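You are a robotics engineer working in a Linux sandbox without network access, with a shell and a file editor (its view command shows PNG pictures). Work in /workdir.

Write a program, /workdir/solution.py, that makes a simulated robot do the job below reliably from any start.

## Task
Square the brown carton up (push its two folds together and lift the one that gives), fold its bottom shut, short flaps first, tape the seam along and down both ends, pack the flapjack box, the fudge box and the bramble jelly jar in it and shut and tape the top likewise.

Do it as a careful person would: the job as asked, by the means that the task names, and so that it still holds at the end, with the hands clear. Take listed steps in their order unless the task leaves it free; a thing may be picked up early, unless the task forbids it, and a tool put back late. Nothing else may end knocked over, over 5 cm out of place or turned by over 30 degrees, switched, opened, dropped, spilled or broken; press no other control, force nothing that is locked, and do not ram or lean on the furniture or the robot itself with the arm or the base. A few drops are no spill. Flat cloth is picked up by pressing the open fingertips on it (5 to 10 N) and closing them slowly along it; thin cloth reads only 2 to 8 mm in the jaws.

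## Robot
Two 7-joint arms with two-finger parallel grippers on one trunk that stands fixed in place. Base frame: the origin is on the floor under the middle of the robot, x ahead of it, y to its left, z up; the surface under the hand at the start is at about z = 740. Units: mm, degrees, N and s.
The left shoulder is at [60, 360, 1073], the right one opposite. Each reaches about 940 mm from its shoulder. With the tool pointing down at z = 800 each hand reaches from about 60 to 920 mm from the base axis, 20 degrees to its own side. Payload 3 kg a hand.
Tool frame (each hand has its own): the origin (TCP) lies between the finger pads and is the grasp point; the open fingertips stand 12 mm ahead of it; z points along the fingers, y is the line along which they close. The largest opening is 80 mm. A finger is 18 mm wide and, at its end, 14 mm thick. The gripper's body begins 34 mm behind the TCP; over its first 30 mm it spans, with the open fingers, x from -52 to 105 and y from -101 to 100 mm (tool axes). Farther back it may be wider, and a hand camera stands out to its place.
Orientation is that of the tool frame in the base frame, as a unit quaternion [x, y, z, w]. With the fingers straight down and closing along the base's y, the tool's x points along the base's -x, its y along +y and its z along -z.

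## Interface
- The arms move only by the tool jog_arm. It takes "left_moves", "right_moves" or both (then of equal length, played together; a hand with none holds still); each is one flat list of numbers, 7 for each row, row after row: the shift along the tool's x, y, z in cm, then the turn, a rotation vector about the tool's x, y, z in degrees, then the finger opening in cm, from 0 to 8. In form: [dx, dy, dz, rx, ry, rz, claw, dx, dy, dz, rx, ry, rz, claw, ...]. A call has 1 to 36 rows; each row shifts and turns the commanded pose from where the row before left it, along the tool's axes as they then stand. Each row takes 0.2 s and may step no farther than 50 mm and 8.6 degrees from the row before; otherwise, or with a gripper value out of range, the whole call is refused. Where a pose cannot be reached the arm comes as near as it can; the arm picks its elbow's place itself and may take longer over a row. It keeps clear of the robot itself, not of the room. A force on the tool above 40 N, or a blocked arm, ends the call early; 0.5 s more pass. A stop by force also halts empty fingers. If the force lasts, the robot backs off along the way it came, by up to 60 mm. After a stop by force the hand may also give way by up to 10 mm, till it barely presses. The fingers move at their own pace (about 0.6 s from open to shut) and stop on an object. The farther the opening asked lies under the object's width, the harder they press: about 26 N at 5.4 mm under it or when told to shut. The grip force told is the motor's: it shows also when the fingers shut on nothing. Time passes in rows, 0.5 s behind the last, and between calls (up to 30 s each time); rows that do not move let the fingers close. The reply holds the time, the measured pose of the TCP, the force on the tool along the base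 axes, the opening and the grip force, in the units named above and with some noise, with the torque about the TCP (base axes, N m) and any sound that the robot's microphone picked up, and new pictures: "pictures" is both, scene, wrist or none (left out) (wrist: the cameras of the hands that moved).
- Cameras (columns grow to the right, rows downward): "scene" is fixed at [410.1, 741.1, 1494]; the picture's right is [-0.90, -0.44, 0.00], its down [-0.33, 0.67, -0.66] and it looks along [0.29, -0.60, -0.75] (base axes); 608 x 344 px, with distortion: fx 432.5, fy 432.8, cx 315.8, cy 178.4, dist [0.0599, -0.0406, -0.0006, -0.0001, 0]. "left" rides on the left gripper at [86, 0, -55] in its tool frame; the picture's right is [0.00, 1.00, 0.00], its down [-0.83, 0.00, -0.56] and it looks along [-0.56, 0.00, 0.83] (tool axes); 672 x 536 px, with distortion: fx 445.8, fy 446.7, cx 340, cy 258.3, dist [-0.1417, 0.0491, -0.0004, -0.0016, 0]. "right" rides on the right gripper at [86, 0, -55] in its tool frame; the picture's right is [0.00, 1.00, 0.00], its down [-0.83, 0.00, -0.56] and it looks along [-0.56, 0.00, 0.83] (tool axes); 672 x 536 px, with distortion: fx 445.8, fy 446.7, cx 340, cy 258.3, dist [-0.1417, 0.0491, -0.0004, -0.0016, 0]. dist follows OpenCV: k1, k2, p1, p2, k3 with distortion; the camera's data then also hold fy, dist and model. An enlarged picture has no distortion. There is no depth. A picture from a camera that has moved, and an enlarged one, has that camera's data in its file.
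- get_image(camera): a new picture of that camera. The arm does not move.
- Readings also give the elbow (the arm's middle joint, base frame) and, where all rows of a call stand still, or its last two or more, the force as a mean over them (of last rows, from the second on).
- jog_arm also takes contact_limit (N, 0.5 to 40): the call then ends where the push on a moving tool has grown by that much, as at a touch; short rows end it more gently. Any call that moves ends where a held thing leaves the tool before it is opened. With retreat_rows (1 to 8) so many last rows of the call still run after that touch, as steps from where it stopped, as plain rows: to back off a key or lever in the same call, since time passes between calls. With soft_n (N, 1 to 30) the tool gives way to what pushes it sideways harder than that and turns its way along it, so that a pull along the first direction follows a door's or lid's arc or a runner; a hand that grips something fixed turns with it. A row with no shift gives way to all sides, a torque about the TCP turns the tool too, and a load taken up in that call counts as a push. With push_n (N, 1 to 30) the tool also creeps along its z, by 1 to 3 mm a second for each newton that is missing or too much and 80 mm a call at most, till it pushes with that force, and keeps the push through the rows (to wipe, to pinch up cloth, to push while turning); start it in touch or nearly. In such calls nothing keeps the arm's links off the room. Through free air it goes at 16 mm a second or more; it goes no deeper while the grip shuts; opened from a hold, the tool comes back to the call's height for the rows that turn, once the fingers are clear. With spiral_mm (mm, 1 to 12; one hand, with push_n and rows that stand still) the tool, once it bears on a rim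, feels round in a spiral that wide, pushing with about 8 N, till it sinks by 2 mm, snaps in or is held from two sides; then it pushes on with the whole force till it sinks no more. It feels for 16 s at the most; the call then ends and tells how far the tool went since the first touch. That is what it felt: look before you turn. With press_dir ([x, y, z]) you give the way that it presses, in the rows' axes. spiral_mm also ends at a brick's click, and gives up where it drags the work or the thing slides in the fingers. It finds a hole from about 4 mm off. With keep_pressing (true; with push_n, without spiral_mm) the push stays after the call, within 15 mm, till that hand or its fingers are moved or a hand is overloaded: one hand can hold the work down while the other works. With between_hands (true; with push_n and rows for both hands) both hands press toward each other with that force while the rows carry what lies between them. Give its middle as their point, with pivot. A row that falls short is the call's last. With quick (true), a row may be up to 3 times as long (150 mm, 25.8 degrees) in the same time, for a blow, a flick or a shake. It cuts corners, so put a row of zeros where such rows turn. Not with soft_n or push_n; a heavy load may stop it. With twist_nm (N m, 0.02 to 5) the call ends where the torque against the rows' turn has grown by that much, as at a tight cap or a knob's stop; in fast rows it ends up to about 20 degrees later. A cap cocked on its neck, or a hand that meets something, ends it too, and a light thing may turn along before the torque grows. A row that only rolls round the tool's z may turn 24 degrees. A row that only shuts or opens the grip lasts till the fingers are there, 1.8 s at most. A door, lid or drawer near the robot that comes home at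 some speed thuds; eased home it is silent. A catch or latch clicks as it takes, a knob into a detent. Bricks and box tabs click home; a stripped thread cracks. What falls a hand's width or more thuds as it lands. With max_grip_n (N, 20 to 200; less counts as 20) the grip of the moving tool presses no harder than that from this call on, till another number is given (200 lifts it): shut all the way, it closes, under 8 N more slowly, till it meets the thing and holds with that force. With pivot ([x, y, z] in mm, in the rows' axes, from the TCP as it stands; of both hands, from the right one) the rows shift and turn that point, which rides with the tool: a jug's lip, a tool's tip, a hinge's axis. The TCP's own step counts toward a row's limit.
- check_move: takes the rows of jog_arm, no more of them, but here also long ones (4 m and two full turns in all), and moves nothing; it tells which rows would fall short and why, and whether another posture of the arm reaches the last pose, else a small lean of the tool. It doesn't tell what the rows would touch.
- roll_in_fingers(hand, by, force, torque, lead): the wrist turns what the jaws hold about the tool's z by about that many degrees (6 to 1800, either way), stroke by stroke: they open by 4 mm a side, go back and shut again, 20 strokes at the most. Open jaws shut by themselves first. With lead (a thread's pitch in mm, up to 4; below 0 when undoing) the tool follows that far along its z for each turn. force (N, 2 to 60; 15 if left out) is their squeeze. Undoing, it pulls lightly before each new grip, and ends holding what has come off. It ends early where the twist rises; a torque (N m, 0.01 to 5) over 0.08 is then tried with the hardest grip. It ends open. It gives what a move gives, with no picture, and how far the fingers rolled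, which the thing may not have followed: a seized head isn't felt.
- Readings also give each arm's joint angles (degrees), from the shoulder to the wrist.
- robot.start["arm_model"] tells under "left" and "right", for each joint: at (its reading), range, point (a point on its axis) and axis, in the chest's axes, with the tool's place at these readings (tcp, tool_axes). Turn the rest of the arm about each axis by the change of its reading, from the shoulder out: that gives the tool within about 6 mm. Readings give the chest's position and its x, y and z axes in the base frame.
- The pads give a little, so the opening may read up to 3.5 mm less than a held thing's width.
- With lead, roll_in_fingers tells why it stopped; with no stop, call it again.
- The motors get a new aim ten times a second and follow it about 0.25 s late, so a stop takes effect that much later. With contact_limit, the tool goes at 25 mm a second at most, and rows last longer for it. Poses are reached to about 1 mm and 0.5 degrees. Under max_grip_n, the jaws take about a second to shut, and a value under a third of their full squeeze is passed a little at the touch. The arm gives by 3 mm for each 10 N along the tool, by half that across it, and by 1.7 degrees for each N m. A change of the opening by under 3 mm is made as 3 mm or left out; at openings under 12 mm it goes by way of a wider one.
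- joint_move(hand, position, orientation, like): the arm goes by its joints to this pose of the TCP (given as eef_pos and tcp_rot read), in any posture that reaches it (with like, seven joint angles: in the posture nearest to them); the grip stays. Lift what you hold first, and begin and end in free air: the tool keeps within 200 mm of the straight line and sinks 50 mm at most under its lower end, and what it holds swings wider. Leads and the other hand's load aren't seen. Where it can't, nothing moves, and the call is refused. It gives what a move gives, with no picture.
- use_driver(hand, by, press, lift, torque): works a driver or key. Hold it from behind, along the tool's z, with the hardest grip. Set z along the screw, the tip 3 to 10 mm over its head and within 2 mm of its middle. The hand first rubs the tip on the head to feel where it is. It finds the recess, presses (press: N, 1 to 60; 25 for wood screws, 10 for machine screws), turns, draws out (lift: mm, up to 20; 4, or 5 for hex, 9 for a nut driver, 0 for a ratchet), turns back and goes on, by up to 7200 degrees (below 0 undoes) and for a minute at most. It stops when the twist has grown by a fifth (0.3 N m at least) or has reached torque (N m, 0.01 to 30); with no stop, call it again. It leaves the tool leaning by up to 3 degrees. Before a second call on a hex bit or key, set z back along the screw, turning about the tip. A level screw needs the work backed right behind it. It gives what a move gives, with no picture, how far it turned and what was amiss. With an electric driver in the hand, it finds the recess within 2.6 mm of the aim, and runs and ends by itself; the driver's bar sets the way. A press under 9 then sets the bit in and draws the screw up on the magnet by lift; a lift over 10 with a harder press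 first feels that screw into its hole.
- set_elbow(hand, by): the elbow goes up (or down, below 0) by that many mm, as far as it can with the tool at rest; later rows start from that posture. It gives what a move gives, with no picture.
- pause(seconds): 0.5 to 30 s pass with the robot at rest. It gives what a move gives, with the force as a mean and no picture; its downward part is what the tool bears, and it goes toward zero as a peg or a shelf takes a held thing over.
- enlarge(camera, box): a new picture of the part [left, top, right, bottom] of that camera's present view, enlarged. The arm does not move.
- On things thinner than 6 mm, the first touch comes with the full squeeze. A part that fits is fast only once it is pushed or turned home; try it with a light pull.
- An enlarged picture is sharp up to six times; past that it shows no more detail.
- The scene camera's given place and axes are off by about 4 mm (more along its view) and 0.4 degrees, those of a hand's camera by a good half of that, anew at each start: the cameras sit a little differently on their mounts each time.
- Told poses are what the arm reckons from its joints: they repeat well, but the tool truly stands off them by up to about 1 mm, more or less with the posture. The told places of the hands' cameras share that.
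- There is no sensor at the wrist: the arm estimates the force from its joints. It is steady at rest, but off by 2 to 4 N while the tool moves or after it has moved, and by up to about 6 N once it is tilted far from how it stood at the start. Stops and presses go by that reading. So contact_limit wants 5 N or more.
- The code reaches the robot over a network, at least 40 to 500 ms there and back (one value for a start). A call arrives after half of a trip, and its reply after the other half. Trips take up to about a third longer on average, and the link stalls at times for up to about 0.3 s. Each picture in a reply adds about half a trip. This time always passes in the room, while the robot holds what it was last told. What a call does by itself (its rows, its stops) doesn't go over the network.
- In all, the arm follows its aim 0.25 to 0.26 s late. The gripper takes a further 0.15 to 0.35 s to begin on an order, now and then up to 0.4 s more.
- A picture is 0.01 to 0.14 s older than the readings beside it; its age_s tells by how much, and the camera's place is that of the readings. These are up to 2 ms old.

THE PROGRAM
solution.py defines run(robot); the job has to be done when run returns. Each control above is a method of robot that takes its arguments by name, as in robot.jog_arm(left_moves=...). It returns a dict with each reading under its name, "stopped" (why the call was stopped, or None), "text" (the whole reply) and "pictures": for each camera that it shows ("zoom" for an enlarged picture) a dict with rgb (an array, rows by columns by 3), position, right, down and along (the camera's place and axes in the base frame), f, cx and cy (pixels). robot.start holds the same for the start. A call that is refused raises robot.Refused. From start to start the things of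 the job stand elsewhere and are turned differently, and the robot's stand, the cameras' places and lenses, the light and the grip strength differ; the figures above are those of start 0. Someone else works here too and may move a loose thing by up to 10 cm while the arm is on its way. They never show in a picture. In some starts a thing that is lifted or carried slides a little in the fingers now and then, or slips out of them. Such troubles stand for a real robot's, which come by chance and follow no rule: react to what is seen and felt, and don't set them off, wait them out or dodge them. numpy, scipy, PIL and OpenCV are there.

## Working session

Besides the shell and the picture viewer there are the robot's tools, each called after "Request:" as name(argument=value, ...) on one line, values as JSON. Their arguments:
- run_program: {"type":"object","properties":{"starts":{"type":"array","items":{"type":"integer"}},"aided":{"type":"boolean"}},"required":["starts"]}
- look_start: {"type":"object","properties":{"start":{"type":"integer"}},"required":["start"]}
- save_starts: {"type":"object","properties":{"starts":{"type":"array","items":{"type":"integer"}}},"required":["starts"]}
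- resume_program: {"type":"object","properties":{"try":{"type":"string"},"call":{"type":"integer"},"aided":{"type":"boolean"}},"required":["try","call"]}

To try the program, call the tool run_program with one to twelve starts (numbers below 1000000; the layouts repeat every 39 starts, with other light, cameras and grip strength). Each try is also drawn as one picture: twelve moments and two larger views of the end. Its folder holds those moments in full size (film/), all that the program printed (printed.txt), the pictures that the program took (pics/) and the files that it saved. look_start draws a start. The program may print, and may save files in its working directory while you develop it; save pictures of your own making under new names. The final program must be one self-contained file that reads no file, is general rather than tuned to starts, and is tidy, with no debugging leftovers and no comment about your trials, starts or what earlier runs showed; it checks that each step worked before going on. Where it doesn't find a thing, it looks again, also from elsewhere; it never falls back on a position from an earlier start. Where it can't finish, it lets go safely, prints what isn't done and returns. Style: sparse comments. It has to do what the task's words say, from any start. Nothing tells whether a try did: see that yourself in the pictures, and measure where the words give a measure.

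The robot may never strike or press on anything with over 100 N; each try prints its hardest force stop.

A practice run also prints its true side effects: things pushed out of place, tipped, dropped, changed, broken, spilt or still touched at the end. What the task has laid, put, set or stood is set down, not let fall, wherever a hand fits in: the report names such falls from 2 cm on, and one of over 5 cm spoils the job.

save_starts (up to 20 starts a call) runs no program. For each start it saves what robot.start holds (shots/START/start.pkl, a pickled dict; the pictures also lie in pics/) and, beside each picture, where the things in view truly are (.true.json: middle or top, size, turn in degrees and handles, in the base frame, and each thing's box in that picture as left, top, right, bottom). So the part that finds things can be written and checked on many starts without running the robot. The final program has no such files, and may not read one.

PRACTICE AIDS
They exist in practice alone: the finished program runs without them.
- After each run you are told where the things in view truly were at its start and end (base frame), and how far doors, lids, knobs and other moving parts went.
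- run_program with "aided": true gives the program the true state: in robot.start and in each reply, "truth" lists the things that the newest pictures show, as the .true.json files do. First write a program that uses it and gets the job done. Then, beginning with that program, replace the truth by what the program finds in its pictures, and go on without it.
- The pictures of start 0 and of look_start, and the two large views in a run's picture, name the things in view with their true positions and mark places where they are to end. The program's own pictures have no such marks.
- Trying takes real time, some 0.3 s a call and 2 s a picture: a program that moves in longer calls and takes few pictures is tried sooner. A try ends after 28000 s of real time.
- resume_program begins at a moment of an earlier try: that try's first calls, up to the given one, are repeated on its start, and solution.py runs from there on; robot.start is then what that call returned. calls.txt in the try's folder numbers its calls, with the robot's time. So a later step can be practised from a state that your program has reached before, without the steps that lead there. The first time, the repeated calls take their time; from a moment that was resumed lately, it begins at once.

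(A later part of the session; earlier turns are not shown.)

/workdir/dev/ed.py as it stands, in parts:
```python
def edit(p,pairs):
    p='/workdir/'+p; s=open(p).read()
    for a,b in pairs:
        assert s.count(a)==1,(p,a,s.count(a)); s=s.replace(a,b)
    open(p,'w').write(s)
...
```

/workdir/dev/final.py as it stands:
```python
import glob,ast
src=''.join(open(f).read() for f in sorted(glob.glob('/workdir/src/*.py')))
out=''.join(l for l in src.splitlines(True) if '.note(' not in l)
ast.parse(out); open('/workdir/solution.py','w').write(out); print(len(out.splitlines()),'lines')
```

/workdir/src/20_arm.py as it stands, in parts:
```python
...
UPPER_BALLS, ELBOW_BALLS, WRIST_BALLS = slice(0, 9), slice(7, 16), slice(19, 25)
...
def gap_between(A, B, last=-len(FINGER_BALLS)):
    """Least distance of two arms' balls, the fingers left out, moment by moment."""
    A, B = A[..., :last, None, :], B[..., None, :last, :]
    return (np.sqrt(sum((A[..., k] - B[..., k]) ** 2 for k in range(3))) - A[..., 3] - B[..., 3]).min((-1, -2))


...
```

```bash
cd /workdir; diff tmp/src_060/20_arm.py src/20_arm.py; diff tmp/src_060/30_bot.py src/30_bot.py; diff tmp/src_060/50_job.py src/50_job.py; cat dev/build.sh; cat dev/drys.sh; nproc
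```

```text
17c17
< UPPER_BALLS, ELBOW_BALLS = slice(0, 9), slice(7, 16)
---
> UPPER_BALLS, ELBOW_BALLS, WRIST_BALLS = slice(0, 9), slice(7, 16), slice(19, 25)
32c32
<         self.column = Can(shift(shoulder), 140, -330, 130)
---
>         self.column, self.refused = Can(shift(shoulder), 140, -330, 130), []
100a101,102
>         for posture in self.refused:
>             worst[np.abs(Q - posture).max(1) < 30] = .05
129c131
<         """The scores and joints of the postures in which the path goes, the best first."""
---
>         """The scores and joints of the postures in which the path goes, the best first. No swing ends with the wrist at the shoulder."""
130a133,134
>         P = self.balls(track[:, 0])
>         score = np.minimum(score, (gap_between(P[:, UPPER_BALLS], P[:, WRIST_BALLS], None) - 67) / 13)
139,140c139,144
<                 for joints in way.swings:
<                     self.swing_to(h, plan[h][0] if joints is way.swings[-1] else self.arm[h].tool(joints), joints)
---
>                 try:
>                     for joints in way.swings:
>                         self.swing_to(h, plan[h][0] if joints is way.swings[-1] else self.arm[h].tool(joints), joints)
>                 except NoWay:
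>                     self.arm[h].refused.append(way.swings[-1])
>                     raise
cd /workdir; cat src/*.py dev/hook.py dev/e.py > solution.py; python3 -m py_compile solution.py
# drys.sh N...: dry runs, two at a time; prints only the weak spots
export OMP_NUM_THREADS=1
one() { timeout 200 python3 dev/dry.py $1 | sed 's/ l e(.*//; s/ \[(.[lr].*//' | awk -v n=$1 'BEGIN{printf "%s:",n} /^==/{next} /station|squaring/{k=$1; last[k]=$0; next} /ready/{k=$2+1; gsub(/.*\[|\].*/,""); split($0,a,", "); if(a[k]<0.3) w=w" "a[k]; next} /\?\?/{w=w" gap"$6"/"$8; next} /TROUBLE/{printf " %s",$0; next} /^[0-9]+ [0-9]+s /{if(w!="") printf " %s[%s ]",$3,w; if($3=="pressed"||$3=="slid") printf " %s",$3; w=""; next} /off|WHY|slid 0|room/{next} /^end call/{printf " (%s,%ss)",$3,$5; next} {printf " %s",$0} END{print " |" last["station"] last["squaring"] w}' | sed 's/  */ /g' | cut -c1-${W:-420}; }
for n in "$@"; do one $n & if [ $(jobs -r | wc -l) -ge 2 ]; then wait -n; fi; done; wait
2
```

```bash
cd /workdir; cat src/20_arm.py
```

```text
# The arms: kinematics, and the choice of a posture that keeps the links off the room.

LINKS = np.array([turn(X, twist) @ shift(a, 0, d) for a, d, twist in (
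    (0, 0, 0), (0, 0, -90), (0, 316, 90), (82.5, 0, 90), (-82.5, 384, -90), (0, 0, 90), (88, 0, 90))])
SIGNS = {'left': vec(-1, 1, -1, -1, -1, -1, -1), 'right': vec(1, 1, 1, -1, 1, -1, 1)}
ZERO = vec(0, 0, 0, 0, 0, 180, 0)
LOWEST, HIGHEST = vec(-164, -99, -164, 6, -164, -33, -209), vec(164, 99, 164, 174, 164, 179, 119)
FLANGE = 207
# Balls round the links: link, centre, radius.
BALLS = np.array([
    (0, 0, 0, -190, 62), (0, 0, 0, -110, 62), (1, 0, 0, -60, 62), (1, 0, 0, 60, 62), (1, 0, -60, 40, 58),
    (1, 0, -120, 0, 62), (1, 0, -170, 0, 62), (2, 0, 0, -100, 62), (2, 0, 0, -55, 57), (2, 82, 60, 0, 56),
    (2, 82, 20, 0, 56), (3, 0, 0, 20, 56), (3, 0, 0, 60, 56), (3, -82, 95, 0, 58), (3, -82, 55, 0, 56),
    (4, 0, 0, -220, 56), (4, 0, 50, -180, 46), (4, 0, 80, -130, 36), (4, 0, 85, -70, 40), (4, 0, 82, 0, 52),
    (4, 0, 30, 0, 52), (5, 0, 0, 9, 52), (5, 88, 35, 0, 48), (5, 88, -15, 0, 48), (5, 45, 0, 0, 50)], float)
UPPER_BALLS, ELBOW_BALLS, WRIST_BALLS = slice(0, 9), slice(7, 16), slice(19, 25)
# Balls in the tool frame.
HAND_BALLS = [(0, 0, -130, 48), (0, 0, -165, 46), (0, -62, -128, 26), (0, 90, -115, 15), (88, 0, -64, 20), (-41, 0, -62, 18)]
HAND_BALLS += [(0, y, z, 21) for y in range(-80, 81, 40) for z in (-54, -88)]
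FINGER_BALLS = [(0, y, -3, 15) for y in (-45, 0, 45)]
SEEDS = np.array([(a, b, c, 100, e, 70, -45) for a in (-70, -35, 0, 35, 70, 100) for b in (-25, 25, 60)
                  for c in range(-90, 91, 30) for e in (0, 80, -80)], float)
DETOURS = np.random.default_rng(0).normal(size=(50, 7)) * np.linspace(0, 1, 50)[:, None] * [40, 40, 40, 40, 30, 30, 0]
# An arm from moment to moment: its balls, points along its forearm, and the room round its elbow.
Sweep = collections.namedtuple('Sweep', 'balls forearm room')


class Arm:
    def __init__(self, hand, shoulder):
        self.sign, self.shoulder = SIGNS[hand], shoulder
        self.column, self.refused = Can(shift(shoulder), 140, -330, 130), []
        self.carry([])

    def carry(self, load):
        balls = np.vstack([BALLS] + [(6, -x, -y, z + FLANGE, r) for x, y, z, r in HAND_BALLS + load + FINGER_BALLS])
        self.centres = np.column_stack([np.kron(np.arange(7) == link, (x, y, z, 1)) for link, x, y, z, _ in balls])
        self.radii = balls[:, 4]

    def frames(self, Q):
        Q = np.radians(np.atleast_2d(Q) * self.sign + ZERO)
        T = np.tile(LINKS, (len(Q), 1, 1, 1))
        c, s, x, y = np.cos(Q)[..., None], np.sin(Q)[..., None], LINKS[..., 0], LINKS[..., 1]
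        T[..., 0], T[..., 1] = c * x + s * y, c * y - s * x
        T[:, 0, :3, 3] += self.shoulder
        for j in range(1, 7):
            T[:, j] = T[:, j - 1] @ T[:, j]
        return T

    def tool(self, q):
        return self.frames(q)[0, 6] @ shift(0, 0, FLANGE) @ turn(Z, 180)

    def twists(self, T, tcp):
        axes = T[:, :, :3, 2] * self.sign[:, None]
        return np.concatenate([np.cross(axes, tcp[:, None] - T[:, :, :3, 3]) / 1000, axes], 2)

    def swivelled(self, q, angles):
        """The postures beside q that have the same tool pose."""
        return q + np.outer(angles, np.linalg.svd(self.twists(self.frames(q), self.tool(q)[None, :3, 3])[0])[0][:, -1])

    def solve(self, Q, goal, rounds=3):
        """Least joint motion from each posture to the goal, as the robot does it in a jog."""
        Q = np.array(np.atleast_2d(Q), float)
        for k in range(rounds + 1):
            T = self.frames(Q)
            tcp = T[:, 6, :3, 3] + FLANGE * T[:, 6, :3, 2]
            R = T[:, 6, :3, :3] * [-1, -1, 1]
            e = np.c_[(goal[:3, 3] - tcp) / 1000, Rotation.from_matrix(goal[:3, :3] @ R.transpose(0, 2, 1)).as_rotvec()]
            if k == rounds:
                return Q, 1000 * np.linalg.norm(e[:, :3], axis=1) + np.degrees(np.linalg.norm(e[:, 3:], axis=1))
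            Jt = self.twists(T, tcp)
            d = (Jt @ np.linalg.solve(Jt.transpose(0, 2, 1) @ Jt + 2e-5 * np.eye(6), e[..., None]))[..., 0]
            Q += np.degrees(d * np.minimum(1, .35 / (np.abs(d).max(1, keepdims=True) + 1e-9)))

    def balls(self, Q):
        P = (self.frames(Q).transpose(0, 2, 1, 3).reshape(-1, 4, 28) @ self.centres).transpose(0, 2, 1)
        return P * np.c_[np.ones((len(self.radii), 3)), self.radii]

    def sweep(self, Q, boxes):
        T, P = self.frames(Q), self.balls(Q)
        elbow = P[:, ELBOW_BALLS]
        room = np.min([np.full(elbow.shape[:2], 900)] + [b.distance(elbow[..., :3].copy()) - elbow[..., 3] for b in boxes], (0, 2))
        return Sweep(P, np.linspace(T[:, 3, :3, 3], T[:, 4, :3, 3], 7, axis=1), room)

    def postures(self, goal):
        Q, miss = self.solve(SEEDS, goal, 14)
        middle = (LOWEST + HIGHEST) / 2
        Q = wrap(Q - middle) + middle
        Q = Q[(miss < .5) & (slack(Q) > .1)]
        return Q[np.unique(np.round(Q / 12), axis=0, return_index=True)[1]]

    def rooms(self, Q, boxes, count=None):
        """How far each of the first `count` balls keeps off the boxes, and the hand with its load off the upper arm."""
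        P = self.balls(Q)
        centres = P[:, :count, :3].copy()
        return np.c_[np.min([b.distance(centres) for b in boxes], 0) - P[:, :count, 3], gap_between(P[:, UPPER_BALLS], P[:, len(BALLS):], None)]

    def follow(self, Q, path, boxes, count=len(BALLS)):
        """How well the path goes from each posture (1 is at ease, under 0 fails), and the joints at its corners."""
        worst, track = np.ones(len(Q)), [Q]
        for posture in self.refused:
            worst[np.abs(Q - posture).max(1) < 30] = .05
        poses, legs = dense({0: path}, 60, 12)
        for T, leg in zip(poses[0], legs):
            Q, alive = Q.copy(), worst > 0
            if alive.any():
                after, miss = self.solve(Q[alive], T)
                worst[alive] = np.min([worst[alive], self.rooms(after, boxes, count).min(1) / 30, slack(after), (after[:, 3] - 22) / 15,
                                       (45 - np.abs(after - Q[alive]).max(1)) / 15, np.where(miss > 1, -miss, 1)], 0)
                Q[alive] = after
            track[leg:] = [Q]
        return worst, np.stack(track, 1)

    def route(self, start, end, boxes):
        """A swing from posture to posture, straight or by way of a third: its score, stops and course."""
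        vias = (start + end) / 2 + DETOURS
        heights = self.balls(np.vstack([start, end, vias]))[:, len(BALLS):, 2].min(1)
        # What is too near to something at the start has only to get away from it.
        grace = np.outer(np.interp(range(12), [0, 5], [1, 0]), np.maximum(0, 10 - self.rooms(start, boxes)))
        for vias in (vias[:1], vias[(slack(vias) > .2) & (heights[2:] > min(*heights[:2], 900))]):
            if len(vias):
                course = np.concatenate([np.linspace(start, vias, 7, axis=1)[:, 1:], np.linspace(vias, end, 7, axis=1)[:, 1:]], 1)
                score = np.minimum(1, (self.rooms(course.reshape(-1, 7), boxes).reshape(-1, *grace.shape) + grace).min((1, 2)) / 20)
                k = np.argmax(score - np.linalg.norm(vias - (start + end) / 2, axis=1) / 400)
                found = score[k], [end] if len(vias) == 1 else [vias[k], end], np.vstack([start, course[k]])
                if score[k] > .6:
                    break
        return found

    def courses(self, path, boxes):
        """The scores and joints of the postures in which the path goes, the best first. No swing ends with the wrist at the shoulder."""
        score, track = self.follow(self.postures(path[0]), path, boxes)
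        P = self.balls(track[:, 0])
        score = np.minimum(score, (gap_between(P[:, UPPER_BALLS], P[:, WRIST_BALLS], None) - 67) / 13)
        return [(score[i], track[i]) for i in np.argsort(-score) if score[i] > 0]


def hand_parts(opening):
    parts = [Box(ORIGIN, (-20, -101, -75), (20, 101, -34)), Box(ORIGIN, (-34, -101, -128), (34, 101, -75)),
             Box(ORIGIN, (-52, -16, -80), (-20, 16, -45)), Box(shift(88, 0, -64) @ turn(Y, -34), (-16, -14, -12), (16, 14, 9))]
    for T in (shift(0, opening / 2, 0), turn(Z, 180) @ shift(0, opening / 2, 0)):
        parts += [Box(T, (-9, 0, -6), (9, 14, 12)), Box(T, (-10, 0, -14), (10, 20, -6)), Box(T, (-11, 0, -34), (11, 26, -14))]
    return parts


@lru_cache
def hand_points(opening):
    return np.vstack([part.points(12) for part in hand_parts(opening)])


HAND_BODY = hand_points(0)[hand_points(0)[:, 2] < -33]


def gap_between(A, B, last=-len(FINGER_BALLS)):
    """Least distance of two arms' balls, the fingers left out, moment by moment."""
    A, B = A[..., :last, None, :], B[..., None, :last, :]
    return (np.sqrt(sum((A[..., k] - B[..., k]) ** 2 for k in range(3))) - A[..., 3] - B[..., 3]).min((-1, -2))


def harmony(a, b, count=None):
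    """How well two sweeps go together. The robot swerves the elbows when the forearms near each other, which takes room."""
    a, b = (Sweep(*[values[:count] for values in sweep]) for sweep in (a, b))
    apart = np.linalg.norm(a.forearm[:, :, None] - b.forearm[:, None], axis=-1).min((1, 2))
    calm = np.interp(apart, [150, 225, 245, 265], [.01, .04, .15, 1]) + np.interp(np.minimum(a.room, b.room), [0, 120, 260], [0, .05, .5])
    return min(gap_between(a.balls, b.balls).min() / 35, calm.min())


def slack(Q):
    return (np.minimum(Q - LOWEST, HIGHEST - Q) / [20, 20, 20, 8, 20, 20, 20]).min(-1)
```

```bash
cd /workdir; cp src/20_arm.py tmp/20_arm_new.py; python3 - <<'E'
exec(open('dev/ed.py').read())
edit('src/20_arm.py',[("score = np.minimum(score, (gap_between(P[:, UPPER_BALLS], P[:, WRIST_BALLS], None) - 67) / 13)","score = np.minimum(score, (gap_between(P[:, UPPER_BALLS], P[:, WRIST_BALLS], None) - 0) / 13)")])
E
sh dev/build.sh; GRIP=26 W=330 timeout 200 bash dev/drys.sh 14 22; cp tmp/20_arm_new.py src/20_arm.py
```

```text
22: flapjack[ 0.0 ] fudge[ 0.0 0.0 0.0 ] pressed lift[ 0.11 ] slid flapjack[ 0.0 0.0 ] down[ 0.0 ] bramble[ 0.0 0.0 ] (405,58s) | station (-104,130,0) 42 3 0.38 squaring -20 -48 (-120,115,0) ('right',) 0 0.63 0.39
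14: pressed lift[ 0.12 0.11 ] squared[ gap94/36 ] slid slid flapjack[ 0.0 ] down[ 0.0 0.29 ] bramble[ 0.0 0.0 ] (393,74s) | station (-82,160,0) 42 15 0.61 squaring -20 -48 (-120,115,0) ('right',) 0 0.65 0.37
```

```bash
cd /workdir; cat src/30_bot.py
```

```text
# How an arm gets to a path: by a jog, or by swings to postures; with its balls while coming and its sweep along the path.
Way = collections.namedtuple('Way', 'score cost swings coming along')


def worth(score):
    return np.log(score) / 2


class Bot:
    """The robot's controls in terms of poses in the base frame."""

    def __init__(self, robot):
        self.robot, self.now = robot, robot.start
        self.arm = {h: Arm(h, vec(60, 360 * SIDE[h], 1073)) for h in HANDS}
        self.aim = {h: self.measured(h) for h in HANDS}
        self.opening = {h: self.width(h) for h in HANDS}
        self.load = {h: [] for h in HANDS}

    def call(self, name, **args):
        reply = getattr(self.robot, name)(**args)
        if 'left_eef_pos' in reply:
            self.now = reply
        return reply

    def measured(self, h):
        return pose(self.now[h + '_eef_pos'], Rotation.from_quat(self.now[h + '_tcp_rot']).as_matrix())

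    def width(self, h):
        return self.now[h + '_gripper_width']

    def joints(self, h):
        return vec(*self.now[h + '_joint angles'])

    def wait(self, seconds):
        self.call('pause', seconds=float(seconds))

    def squeeze(self, h):
        """Shuts the fingers and gives their force."""
        self.go(h, self.aim[h], grip=0)
        self.wait(1)
        return self.now[h + '_grasp_force']

    def holds(self, h, solids=(), balls=()):
        """From now on these solids (base frame) and balls (tool frame) ride with the hand."""
        self.load[h] = [solid.moved(inv(self.aim[h])) for solid in solids]
        self.arm[h].carry(list(balls))

    def move(self, paths, grip=None, step=45, swing=8, leeway=0, **options):
        """Plays the paths together; the hands may fall short of them by `leeway`."""
        self.opening.update(grip or {})
        count = max(len(p) for p in paths.values())
        paths = {h: [self.aim[h]] + list(p) + [p[-1]] * (count - len(p)) for h, p in paths.items()}
        poses, legs = dense(paths, step, swing)
        for first in range(0, len(legs) - 1, 36):
            last = min(first + 36, len(legs) - 1)
            rows = {h + '_moves': [float(v) for A, B in zip(p[first:last], p[first + 1:last + 1])
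                                   for v in (*apply(inv(A), B[:3, 3]) / 10, *np.degrees(rotvec(A, B)),
                                             min(8, self.opening[h] / 10))] for h, p in poses.items()}
            reply = self.call('jog_arm', **rows, **options)
            short = any('out of reach' in key for key in reply)
            for h, p in poses.items():
                self.aim[h] = self.measured(h) if reply['stopped'] or short else p[last]
            self.check(reply)
            if short and any(np.linalg.norm((self.aim[h] - p[last])[:3, 3]) > leeway for h, p in poses.items()):
                raise Stopped('a hand did not reach its place')

    def go(self, h, *path, grip=None, **options):
        self.move({h: path}, None if grip is None else {h: grip}, **options)

    def ways(self, h, path, boxes, lasting):
        arm, here, found, starts = self.arm[h], self.joints(h), [], []
        if path is None:
            return [Way(1, 0, [], arm.balls([here, here]), arm.sweep(here, []))]
        first, coming = arm.follow(here[None], [blend(self.aim[h], path[0], t) for t in np.linspace(0, 1, 10)], boxes, None)
        if first[0] > 0:
            score, track = arm.follow(coming[:, -1], path, lasting)
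            found.append(Way(min(score[0], 2 * first[0]), 0, [], arm.balls(coming[0]), arm.sweep(track[0], lasting)))
            starts.append(track[0, 0])
        # With the second joint near zero a swing may end in another posture than the one asked for.
        courses = [(score, .1 + np.linalg.norm(track[0] - here) / 1400 + max(0, .3 - abs(track[0, 1]) / 40), track)
                   for score, track in arm.courses(path, lasting)]
        for score, cost, track in sorted(courses, key=lambda c: 2 * c[1] - worth(c[0]))[::1 + len(courses) // 10]:
            clear, stops, course = arm.route(here, track[0], boxes)
            found.append(Way(min(score, clear), cost * len(stops), stops, arm.balls(course), arm.sweep(track, lasting)))
            starts.append(track[0])
        # A way counts for less if it fails from a slightly different posture.
        beside = arm.follow(np.vstack([arm.swivelled(q, (-10, 10)) for q in starts]), path, lasting)[0] if starts else []
        return [w._replace(score=w.score / (1 + 2 * (other <= 0))) for w, other in zip(found, np.reshape(beside, (-1, 2)).min(1)) if w.score > 0]

    def ease(self, plan, grip, furniture, near):
        """How well a plan would go once the arms were at its start."""
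        free, options = self.freedom(plan, grip, furniture, near), []
        for h, path in plan.items():
            other = [] if OTHER[h] in plan else [self.arm[OTHER[h]].column]
            courses = self.arm[h].courses(path, furniture + near + other) if free > 0 else []
            if not courses:
                return 0
            options.append([(score, self.arm[h].sweep(track, furniture)) for score, track in courses[::1 + len(courses) // 10]])
        if len(plan) == 1:
            return min(free, options[0][0][0])
        n, best = min(len(path) for path in plan.values()), 0
        for (a, A), (b, B) in itertools.product(*options):
            if min(a, b) > best:
                best = max(best, min(a, b, harmony(A, B, n)))
        return min(free, best)

    def choose(self, plan, boxes, lasting):
        """The score of a plan (a path for one hand or both), and the hands' ways to it in the order in which they go."""
        best = -np.inf, 0, None
        for a, b in itertools.product(*[self.ways(h, plan.get(h), boxes, lasting) for h in HANDS]):
            if worth(min(a.score, b.score)) - a.cost - b.cost > best[0]:
                n = min(len(a.along.room), len(b.along.room)) if len(plan) == 2 else None
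                coming = [min(gap_between(p.coming[1:], q.coming[0]).min(), gap_between(p.coming[-1], q.coming[1:]).min())
                          for p, q in ((a, b), (b, a))]
                score = min(a.score, b.score, harmony(a.along, b.along, n), (max(coming) - 12) / 35)
                if score > 0 and worth(score) - a.cost - b.cost > best[0]:
                    best = worth(score) - a.cost - b.cost, score, list(zip(HANDS, (a, b)))[::1 if coming[0] >= coming[1] else -1]
        return best[1:]

    def ready(self, plans, grip, furniture, near, touched=(), moved=(), least=0, tries=3):
        """Takes the first plan that goes easily, else the best, and brings the hands to its start. Gives its number.
        On the plan itself the hands may come to what is `touched`, and what is `moved` is out of the way."""
        tried, lasting = [], [*furniture, *near, *touched]
        for plan in plans:
            free = self.freedom(plan, grip, furniture, near)
            score, order = self.choose(plan, [*lasting, *moved], lasting) if free > 0 else (0, None)
            tried.append((min(score, free), order))
            if tried[-1][0] > .55:
                break
        k = int(np.argmax([score for score, _ in tried]))
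        (score, order), plan = tried[k], plans[k]
        self.note('ready', k, [round(float(t[0]), 2) for t in tried], order and [(h[0], *[ii(q) for q in w.swings]) for h, w in order if h in plan])
        if score <= least:
            raise NoWay('the arms have no way to their next move')
        for h, way in order:
            if h in plan:
                self.opening[h] = grip.get(h, self.opening[h])
                try:
                    for joints in way.swings:
                        self.swing_to(h, plan[h][0] if joints is way.swings[-1] else self.arm[h].tool(joints), joints)
                except NoWay:
                    self.arm[h].refused.append(way.swings[-1])
                    raise
                if not way.swings or (h in grip and abs(self.width(h) - grip[h]) > 5):
                    self.go(h, plan[h][0], leeway=15)
                astray = np.abs(self.arm[h].balls(self.joints(h))[0] - way.coming[-1]).max()
                self.note('astray %d' % astray) if astray > 12 else None
                if astray > 25 and tries > 1:
                    self.ready([plan], grip, furniture, near, touched, moved, least, tries - 1)
                    break
        return k

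    def freedom(self, plan, grip, furniture, near):
        """How well the hands keep off the near things, and their bodies off the furniture."""
        return min(min(margin(hand_points(grip.get(h, self.opening[h])), path, near), margin(HAND_BODY, path, furniture)) / 8
                   for h, path in plan.items())

    def swing_to(self, h, T, joints, splits=2):
        """A swing that the robot refuses is made in halves."""
        try:
            reply = self.call('joint_move', hand=h, position=T[:3, 3].tolist(), like=joints.tolist(),
                              orientation=Rotation.from_matrix(T[:3, :3]).as_quat().tolist())
        except self.robot.Refused as refusal:
            self.note('refused', str(refusal)[:300])
            if not splits:
                raise NoWay('the %s arm found no way to its next move' % h) from None
            halfway = (self.joints(h) + joints) / 2
            self.swing_to(h, self.arm[h].tool(halfway), halfway, splits - 1)
            return self.swing_to(h, T, joints, splits - 1)
        self.aim[h] = self.measured(h) if reply['stopped'] else T
        self.check(reply)

    def check(self, reply):
        if reply['stopped']:
            raise (Dropped if 'left the tool' in reply['stopped'] else Stopped)('a move was ' + reply['stopped'].split(';')[0])
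```

```bash
cd /workdir; diff src/20_arm.py tmp/20_arm_new.py; rm -rf tmp/src_061; cp -r src tmp/src_061; python3 dev/final.py; wc solution.py; grep -n "note\|truth\|open(\|print(\|import " solution.py; grep -n "#" solution.py; python3 -m pyflakes solution.py 2>&1 | head
```

```text
1852 lines
 1852 11783 93285 solution.py
2:import collections
3:import contextlib
4:import copy
5:import itertools
6:from functools import lru_cache, partial
8:import cv2
9:import numpy as np
10:from scipy.spatial.transform import Rotation
1843:            print('Stopped: %s. Not done: %s.' % (trouble, ', '.join(name for name, _ in stages)))
36:# Geometry. A pose is a 4 x 4 matrix; lengths are in mm, angles in degrees.
174:# The arms: kinematics, and the choice of a posture that keeps the links off the room.
182:# Balls round the links: link, centre, radius.
190:# Balls in the tool frame.
197:# An arm from moment to moment: its balls, points along its forearm, and the room round its elbow.
290:        # What is too near to something at the start has only to get away from it.
344:# How an arm gets to a path: by a jog, or by swings to postures; with its balls while coming and its sweep along the path.
422:        # With the second joint near zero a swing may end in another posture than the one asked for.
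429:        # A way counts for less if it fails from a slightly different posture.
518:# The things. A thing's pose lies on the board under its middle; its form holds what else is to be found about it.
520:# The carton: inner half length and half width, half heights of the walls, flap length, card thickness.
522:# The angles of the long and the short flaps.
530:    # For finding it: the colours that tell nothing, how much others count against it, its outline's rim, the steps of a search.
676:# Sight. A colour is the logarithm of red and of blue over green.
964:# Fingers down, camera to the hand's own side.
966:# From the fingertips' edge on the side away from the camera, and on its side, to the TCP.
975:# The tape gun: its roller from its pose, and the hand from the roller.
1029:        # The near finger pushes the fold; the far one steps on to the upper wall and takes over.
1088:        # A push under a splayed flap would lift the carton, so the fingers' sides take its edge.
1399:                # Under a leaning left finger the fold gives less readily.
1762:            # Either the good itself is set aside, or what stands in the way.
python3.13: No module named pyflakes
```

Request:
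run_program(starts=[200,201,202,203,204,205,206,207,208,209,210,211], aided=false)

```text
start 200: the program ran to its end; ended at 688 s after 319 calls; force stops 0; side effects: none; picture: runs/061_start200/film.png
truly, at the start (base frame, mm): brown carton middle [627.0, 121.0, 754.0], turned -91.0 degrees; flapjack box middle [698.0, 438.0, 767.0], turned -1.0 degrees; brown carton inside top [582.0, 122.0, 835.0], turned -91.0 degrees; fudge box middle [506.0, 412.0, 770.0], turned -166.0 degrees; bramble jelly jar middle [658.0, 291.0, 783.0], turned 119.0 degrees; brown carton back bottom flap middle [533.0, -38.0, 763.0], turned to 0.0 degrees (shut 90.0, open 0.0); brown carton left bottom flap middle [540.0, 157.0, 760.0], turned to 0.0 degrees (shut 90.0, open 0.0); brown carton back wall middle [624.0, -39.0, 763.0], turned to 178.0 degrees (shut 90.0, open 0.0); brown carton front bottom flap middle [535.0, 122.0, 754.0], turned to 0.0 degrees (shut 90.0, open 0.0); packing board middle [625.0, 21.0, 746.0], turned -91.0 degrees; brown carton left wall middle [627.0, 156.0, 760.0], turned to 2.0 degrees (shut 90.0, open 0.0)
truly, at the end (base frame, mm): brown carton middle [619.0, 108.0, 804.0], turned -19.0 degrees; brown carton back top flap middle [580.0, -9.0, 855.0], turned to 89.9 degrees (shut 90.0, open 0.0); brown carton back wall middle [566.0, -47.0, 804.0], turned to 90.2 degrees (shut 90.0, open 0.0); blue tape gun middle [624.0, -279.0, 781.0], turned 4.0 degrees; brown carton left top flap middle [521.0, 55.0, 851.0], turned to 89.7 degrees (shut 90.0, open 0.0); brown carton right top flap middle [665.0, 6.0, 851.0], turned to 89.7 degrees (shut 90.0, open 0.0); brown carton left wall middle [482.0, 68.0, 804.0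], turned to 89.8 degrees (shut 90.0, open 0.0); brown carton front top flap middle [606.0, 69.0, 855.0], turned to 90.0 degrees (shut 90.0, open 0.0); brown carton back bottom flap middle [580.0, -9.0, 754.0], turned to 90.0 degrees (shut 90.0, open 0.0)
truly, parts that move: brown carton back bottom flap turns from 90 (shut) to 0 (open) degrees: 0 at the start, -106.6 to 90.8 on the way, 90 at the end; brown carton left bottom flap turns from 90 (shut) to 0 (open) degrees: 0 at the start, 0 to 110.4 on the way, 89.7 at the end; brown carton back wall turns from 90 (shut) to 0 (open) degrees: 178 at the start, 47 to 178 on the way, 90.2 at the end; brown carton front bottom flap turns from 90 (shut) to 0 (open) degrees: 0 at the start, -105.7 to 90.3 on the way, 90 at the end; brown carton left wall turns from 90 (shut) to 0 (open) degrees: 2 at the start, 2 to 133 on the way, 89.8 at the end; brown carton left top flap turns from 90 (shut) to 0 (open) degrees: 0 at the start, 0 to 107.7 on the way, 89.7 at the end; brown carton front top flap turns from 90 (shut) to 0 (open) degrees: 0 at the start, -103.3 to 90 on the way, 90 at the end; brown carton back top flap turns from 90 (shut) to 0 (open) degrees: 0 at the start, -103.5 to 90 on the way, 89.9 at the end

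start 201: the program ran to its end; ended at 668 s after 307 calls; force stops 0; side effects: none; picture: runs/061_start201/film.png
truly, at the start (base frame, mm): brown carton middle [636.0, 169.0, 754.0], turned -99.0 degrees; flapjack box middle [664.0, 380.0, 772.0], turned 147.0 degrees; brown carton inside top [592.0, 175.0, 835.0], turned -99.0 degrees; fudge box middle [522.0, 378.0, 770.0], turned -21.0 degrees; bramble jelly jar middle [775.0, 390.0, 783.0], turned 27.0 degrees; brown carton back wall middle [612.0, 11.0, 763.0], turned to 178.0 degrees (shut 90.0, open 0.0); brown carton back top flap middle [702.0, -3.0, 763.0], turned to 0.0 degrees (shut 90.0, open 0.0); brown carton back bottom flap middle [522.0, 24.0, 763.0], turned to 0.0 degrees (shut 90.0, open 0.0); packing board middle [632.0, 18.0, 746.0], turned -91.0 degrees; brown carton front top flap middle [726.0, 155.0, 754.0], turned to 0.0 degrees (shut 90.0, open 0.0); brown carton front bottom flap middle [545.0, 182.0, 754.0], turned to 0.0 degrees (shut 90.0, open 0.0); brown carton left wall middle [641.0, 203.0, 760.0], turned to 2.0 degrees (shut 90.0, open 0.0); brown carton left bottom flap middle [555.0, 216.0, 760.0], turned to 0.0 degrees (shut 90.0, open 0.0); brown carton left top flap middle [727.0, 190.0, 760.0], turned to 0.0 degrees (shut 90.0, open 0.0); blue tape gun middle [631.0, -285.0, 781.0], turned 4.0 degrees
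truly, at the end (base frame, mm): brown carton middle [597.0, 105.0, 804.0], turned -19.0 degrees; brown carton back top flap middle [558.0, -12.0, 855.0], turned to 89.9 degrees (shut 90.0, open 0.0); brown carton back wall middle [544.0, -50.0, 804.0], turned to 90.8 degrees (shut 90.0, open 0.0); brown carton left top flap middle [499.0, 53.0, 851.0], turned to 89.7 degrees (shut 90.0, open 0.0); blue tape gun middle [629.0, -288.0, 781.0], turned 3.0 degrees; brown carton right top flap middle [642.0, 1.0, 851.0], turned to 89.7 degrees (shut 90.0, open 0.0); brown carton front top flap middle [584.0, 66.0, 855.0], turned to 90.0 degrees (shut 90.0, open 0.0); brown carton left wall middle [460.0, 66.0, 804.0], turned to 89.2 degrees (shut 90.0, open 0.0); brown carton back bottom flap middle [558.0, -12.0, 754.0], turned to 90.0 degrees (shut 90.0, open 0.0); brown carton right wall middle [681.0, -12.0, 804.0], turned to 89.2 degrees (shut 90.0, open 0.0)
truly, parts that move: brown carton back wall turns from 90 (shut) to 0 (open) degrees: 178 at the start, 47.1 to 178 on the way, 90.8 at the end; brown carton back top flap turns from 90 (shut) to 0 (open) degrees: 0 at the start, -103.7 to 90 on the way, 89.9 at the end; brown carton back bottom flap turns from 90 (shut) to 0 (open) degrees: 0 at the start, -105.6 to 90.3 on the way, 90 at the end; brown carton front top flap turns from 90 (shut) to 0 (open) degrees: 0 at the start, -101.5 to 90 on the way, 90 at the end; brown carton front bottom flap turns from 90 (shut) to 0 (open) degrees: 0 at the start, -105.6 to 90.3 on the way, 90 at the end; brown carton left wall turns from 90 (shut) to 0 (open) degrees: 2 at the start, 2 to 132.9 on the way, 89.2 at the end; brown carton left bottom flap turns from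 90 (shut) to 0 (open) degrees: 0 at the start, 0 to 108.4 on the way, 89.7 at the end; brown carton left top flap turns from 90 (shut) to 0 (open) degrees: 0 at the start, 0 to 108.1 on the way, 89.7 at the end

start 202: the program ran to its end; ended at 770 s after 353 calls; force stops 0; side effects: none; picture: runs/061_start202/film.png
truly, at the start (base frame, mm): brown carton middle [528.0, 66.0, 754.0], turned -85.0 degrees; flapjack box middle [540.0, 321.0, 772.0], turned -89.0 degrees; brown carton inside top [483.0, 62.0, 835.0], turned -85.0 degrees; fudge box middle [432.0, 340.0, 770.0], turned 152.0 degrees; bramble jelly jar middle [653.0, 453.0, 765.0], turned 2.0 degrees; brown carton back wall middle [542.0, -93.0, 763.0], turned to 178.0 degrees (shut 90.0, open 0.0); brown carton back bottom flap middle [451.0, -102.0, 763.0], turned to 0.0 degrees (shut 90.0, open 0.0); brown carton back top flap middle [633.0, -85.0, 763.0], turned to 0.0 degrees (shut 90.0, open 0.0); packing board middle [570.0, -8.0, 746.0], turned -90.0 degrees; brown carton front bottom flap middle [437.0, 58.0, 754.0], turned to 0.0 degrees (shut 90.0, open 0.0); brown carton left wall middle [524.0, 101.0, 760.0], turned to 2.0 degrees (shut 90.0, open 0.0); brown carton front top flap middle [619.0, 74.0, 754.0], turned to 0.0 degrees (shut 90.0, open 0.0); brown carton left bottom flap middle [437.0, 93.0, 760.0], turned to 0.0 degrees (shut 90.0, open 0.0); brown carton left top flap middle [611.0, 109.0, 760.0], turned to 0.0 degrees (shut 90.0, open 0.0); blue tape gun middle [574.0, -311.0, 781.0], turned 5.0 degrees
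truly, at the end (base frame, mm): brown carton middle [535.0, 78.0, 804.0], turned -18.0 degrees; blue tape gun middle [575.0, -309.0, 781.0], turned 5.0 degrees; brown carton back top flap middle [498.0, -39.0, 855.0], turned to 90.2 degrees (shut 90.0, open 0.0); brown carton back wall middle [485.0, -78.0, 804.0], turned to 90.9 degrees (shut 90.0, open 0.0); brown carton right top flap middle [582.0, -24.0, 851.0], turned to 90.0 degrees (shut 90.0, open 0.0); brown carton left top flap middle [438.0, 25.0, 851.0], turned to 90.0 degrees (shut 90.0, open 0.0); brown carton right wall middle [620.0, -37.0, 804.0], turned to 89.1 degrees (shut 90.0, open 0.0); brown carton front top flap middle [522.0, 40.0, 855.0], turned to 90.3 degrees (shut 90.0, open 0.0); brown carton back bottom flap middle [498.0, -39.0, 754.0], turned to 90.0 degrees (shut 90.0, open 0.0)
truly, parts that move: brown carton back wall turns from 90 (shut) to 0 (open) degrees: 178 at the start, 47.2 to 178 on the way, 90.9 at the end; brown carton back bottom flap turns from 90 (shut) to 0 (open) degrees: 0 at the start, -106.1 to 91 on the way, 90 at the end; brown carton back top flap turns from 90 (shut) to 0 (open) degrees: 0 at the start, -104.3 to 90.3 on the way, 90.2 at the end; brown carton front bottom flap turns from 90 (shut) to 0 (open) degrees: 0 at the start, -106 to 90.3 on the way, 90 at the end; brown carton left wall turns from 90 (shut) to 0 (open) degrees: 2 at the start, 2 to 132.8 on the way, 89.1 at the end; brown carton front top flap turns from 90 (shut) to 0 (open) degrees: 0 at the start, -103.8 to 90.3 on the way, 90.3 at the end; brown carton left bottom flap turns from 90 (shut) to 0 (open) degrees: 0 at the start, 0 to 111.4 on the way, 89.7 at the end; brown carton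 left top flap turns from 90 (shut) to 0 (open) degrees: 0 at the start, 0 to 109.7 on the way, 90 at the end

start 203: the program ran to its end; ended at 799 s after 358 calls; force stops 0; side effects: none; picture: runs/061_start203/film.png
truly, at the start (base frame, mm): brown carton middle [722.0, 177.0, 754.0], turned -89.0 degrees; flapjack box middle [724.0, 436.0, 772.0], turned 2.0 degrees; brown carton inside top [678.0, 177.0, 835.0], turned -89.0 degrees; fudge box middle [601.0, 401.0, 770.0], turned -137.0 degrees; bramble jelly jar middle [811.0, 343.0, 783.0], turned -159.0 degrees; brown carton back bottom flap middle [632.0, 17.0, 763.0], turned to 0.0 degrees (shut 90.0, open 0.0); brown carton right bottom flap middle [637.0, -18.0, 757.0], turned to -0.0 degrees (shut 90.0, open 0.0); brown carton back wall middle [724.0, 18.0, 763.0], turned to 178.0 degrees (shut 90.0, open 0.0); orange middle [431.0, 778.0, 832.0], turned -86.0 degrees; brown carton front bottom flap middle [631.0, 177.0, 754.0], turned to 0.0 degrees (shut 90.0, open 0.0); packing board middle [723.0, 77.0, 746.0], turned -89.0 degrees; apple middle [498.0, 804.0, 827.0], turned -160.0 degrees; blue tape gun middle [729.0, -225.0, 781.0], turned 6.0 degrees; brown carton left bottom flap middle [634.0, 212.0, 760.0], turned to 0.0 degrees (shut 90.0, open 0.0); brown carton back top flap middle [815.0, 18.0, 763.0], turned to 0.0 degrees (shut 90.0, open 0.0); fruit bowl middle [450.0, 839.0, 817.0], turned 180.0 degrees
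truly, at the end (base frame, mm): brown carton middle [644.0, 165.0, 804.0], turned -17.0 degrees; brown carton back top flap middle [607.0, 47.0, 855.0], turned to 89.7 degrees (shut 90.0, open 0.0); brown carton back wall middle [595.0, 8.0, 804.0], turned to 90.1 degrees (shut 90.0, open 0.0); brown carton left top flap middle [547.0, 109.0, 851.0], turned to 89.7 degrees (shut 90.0, open 0.0); blue tape gun middle [724.0, -228.0, 781.0], turned 10.0 degrees
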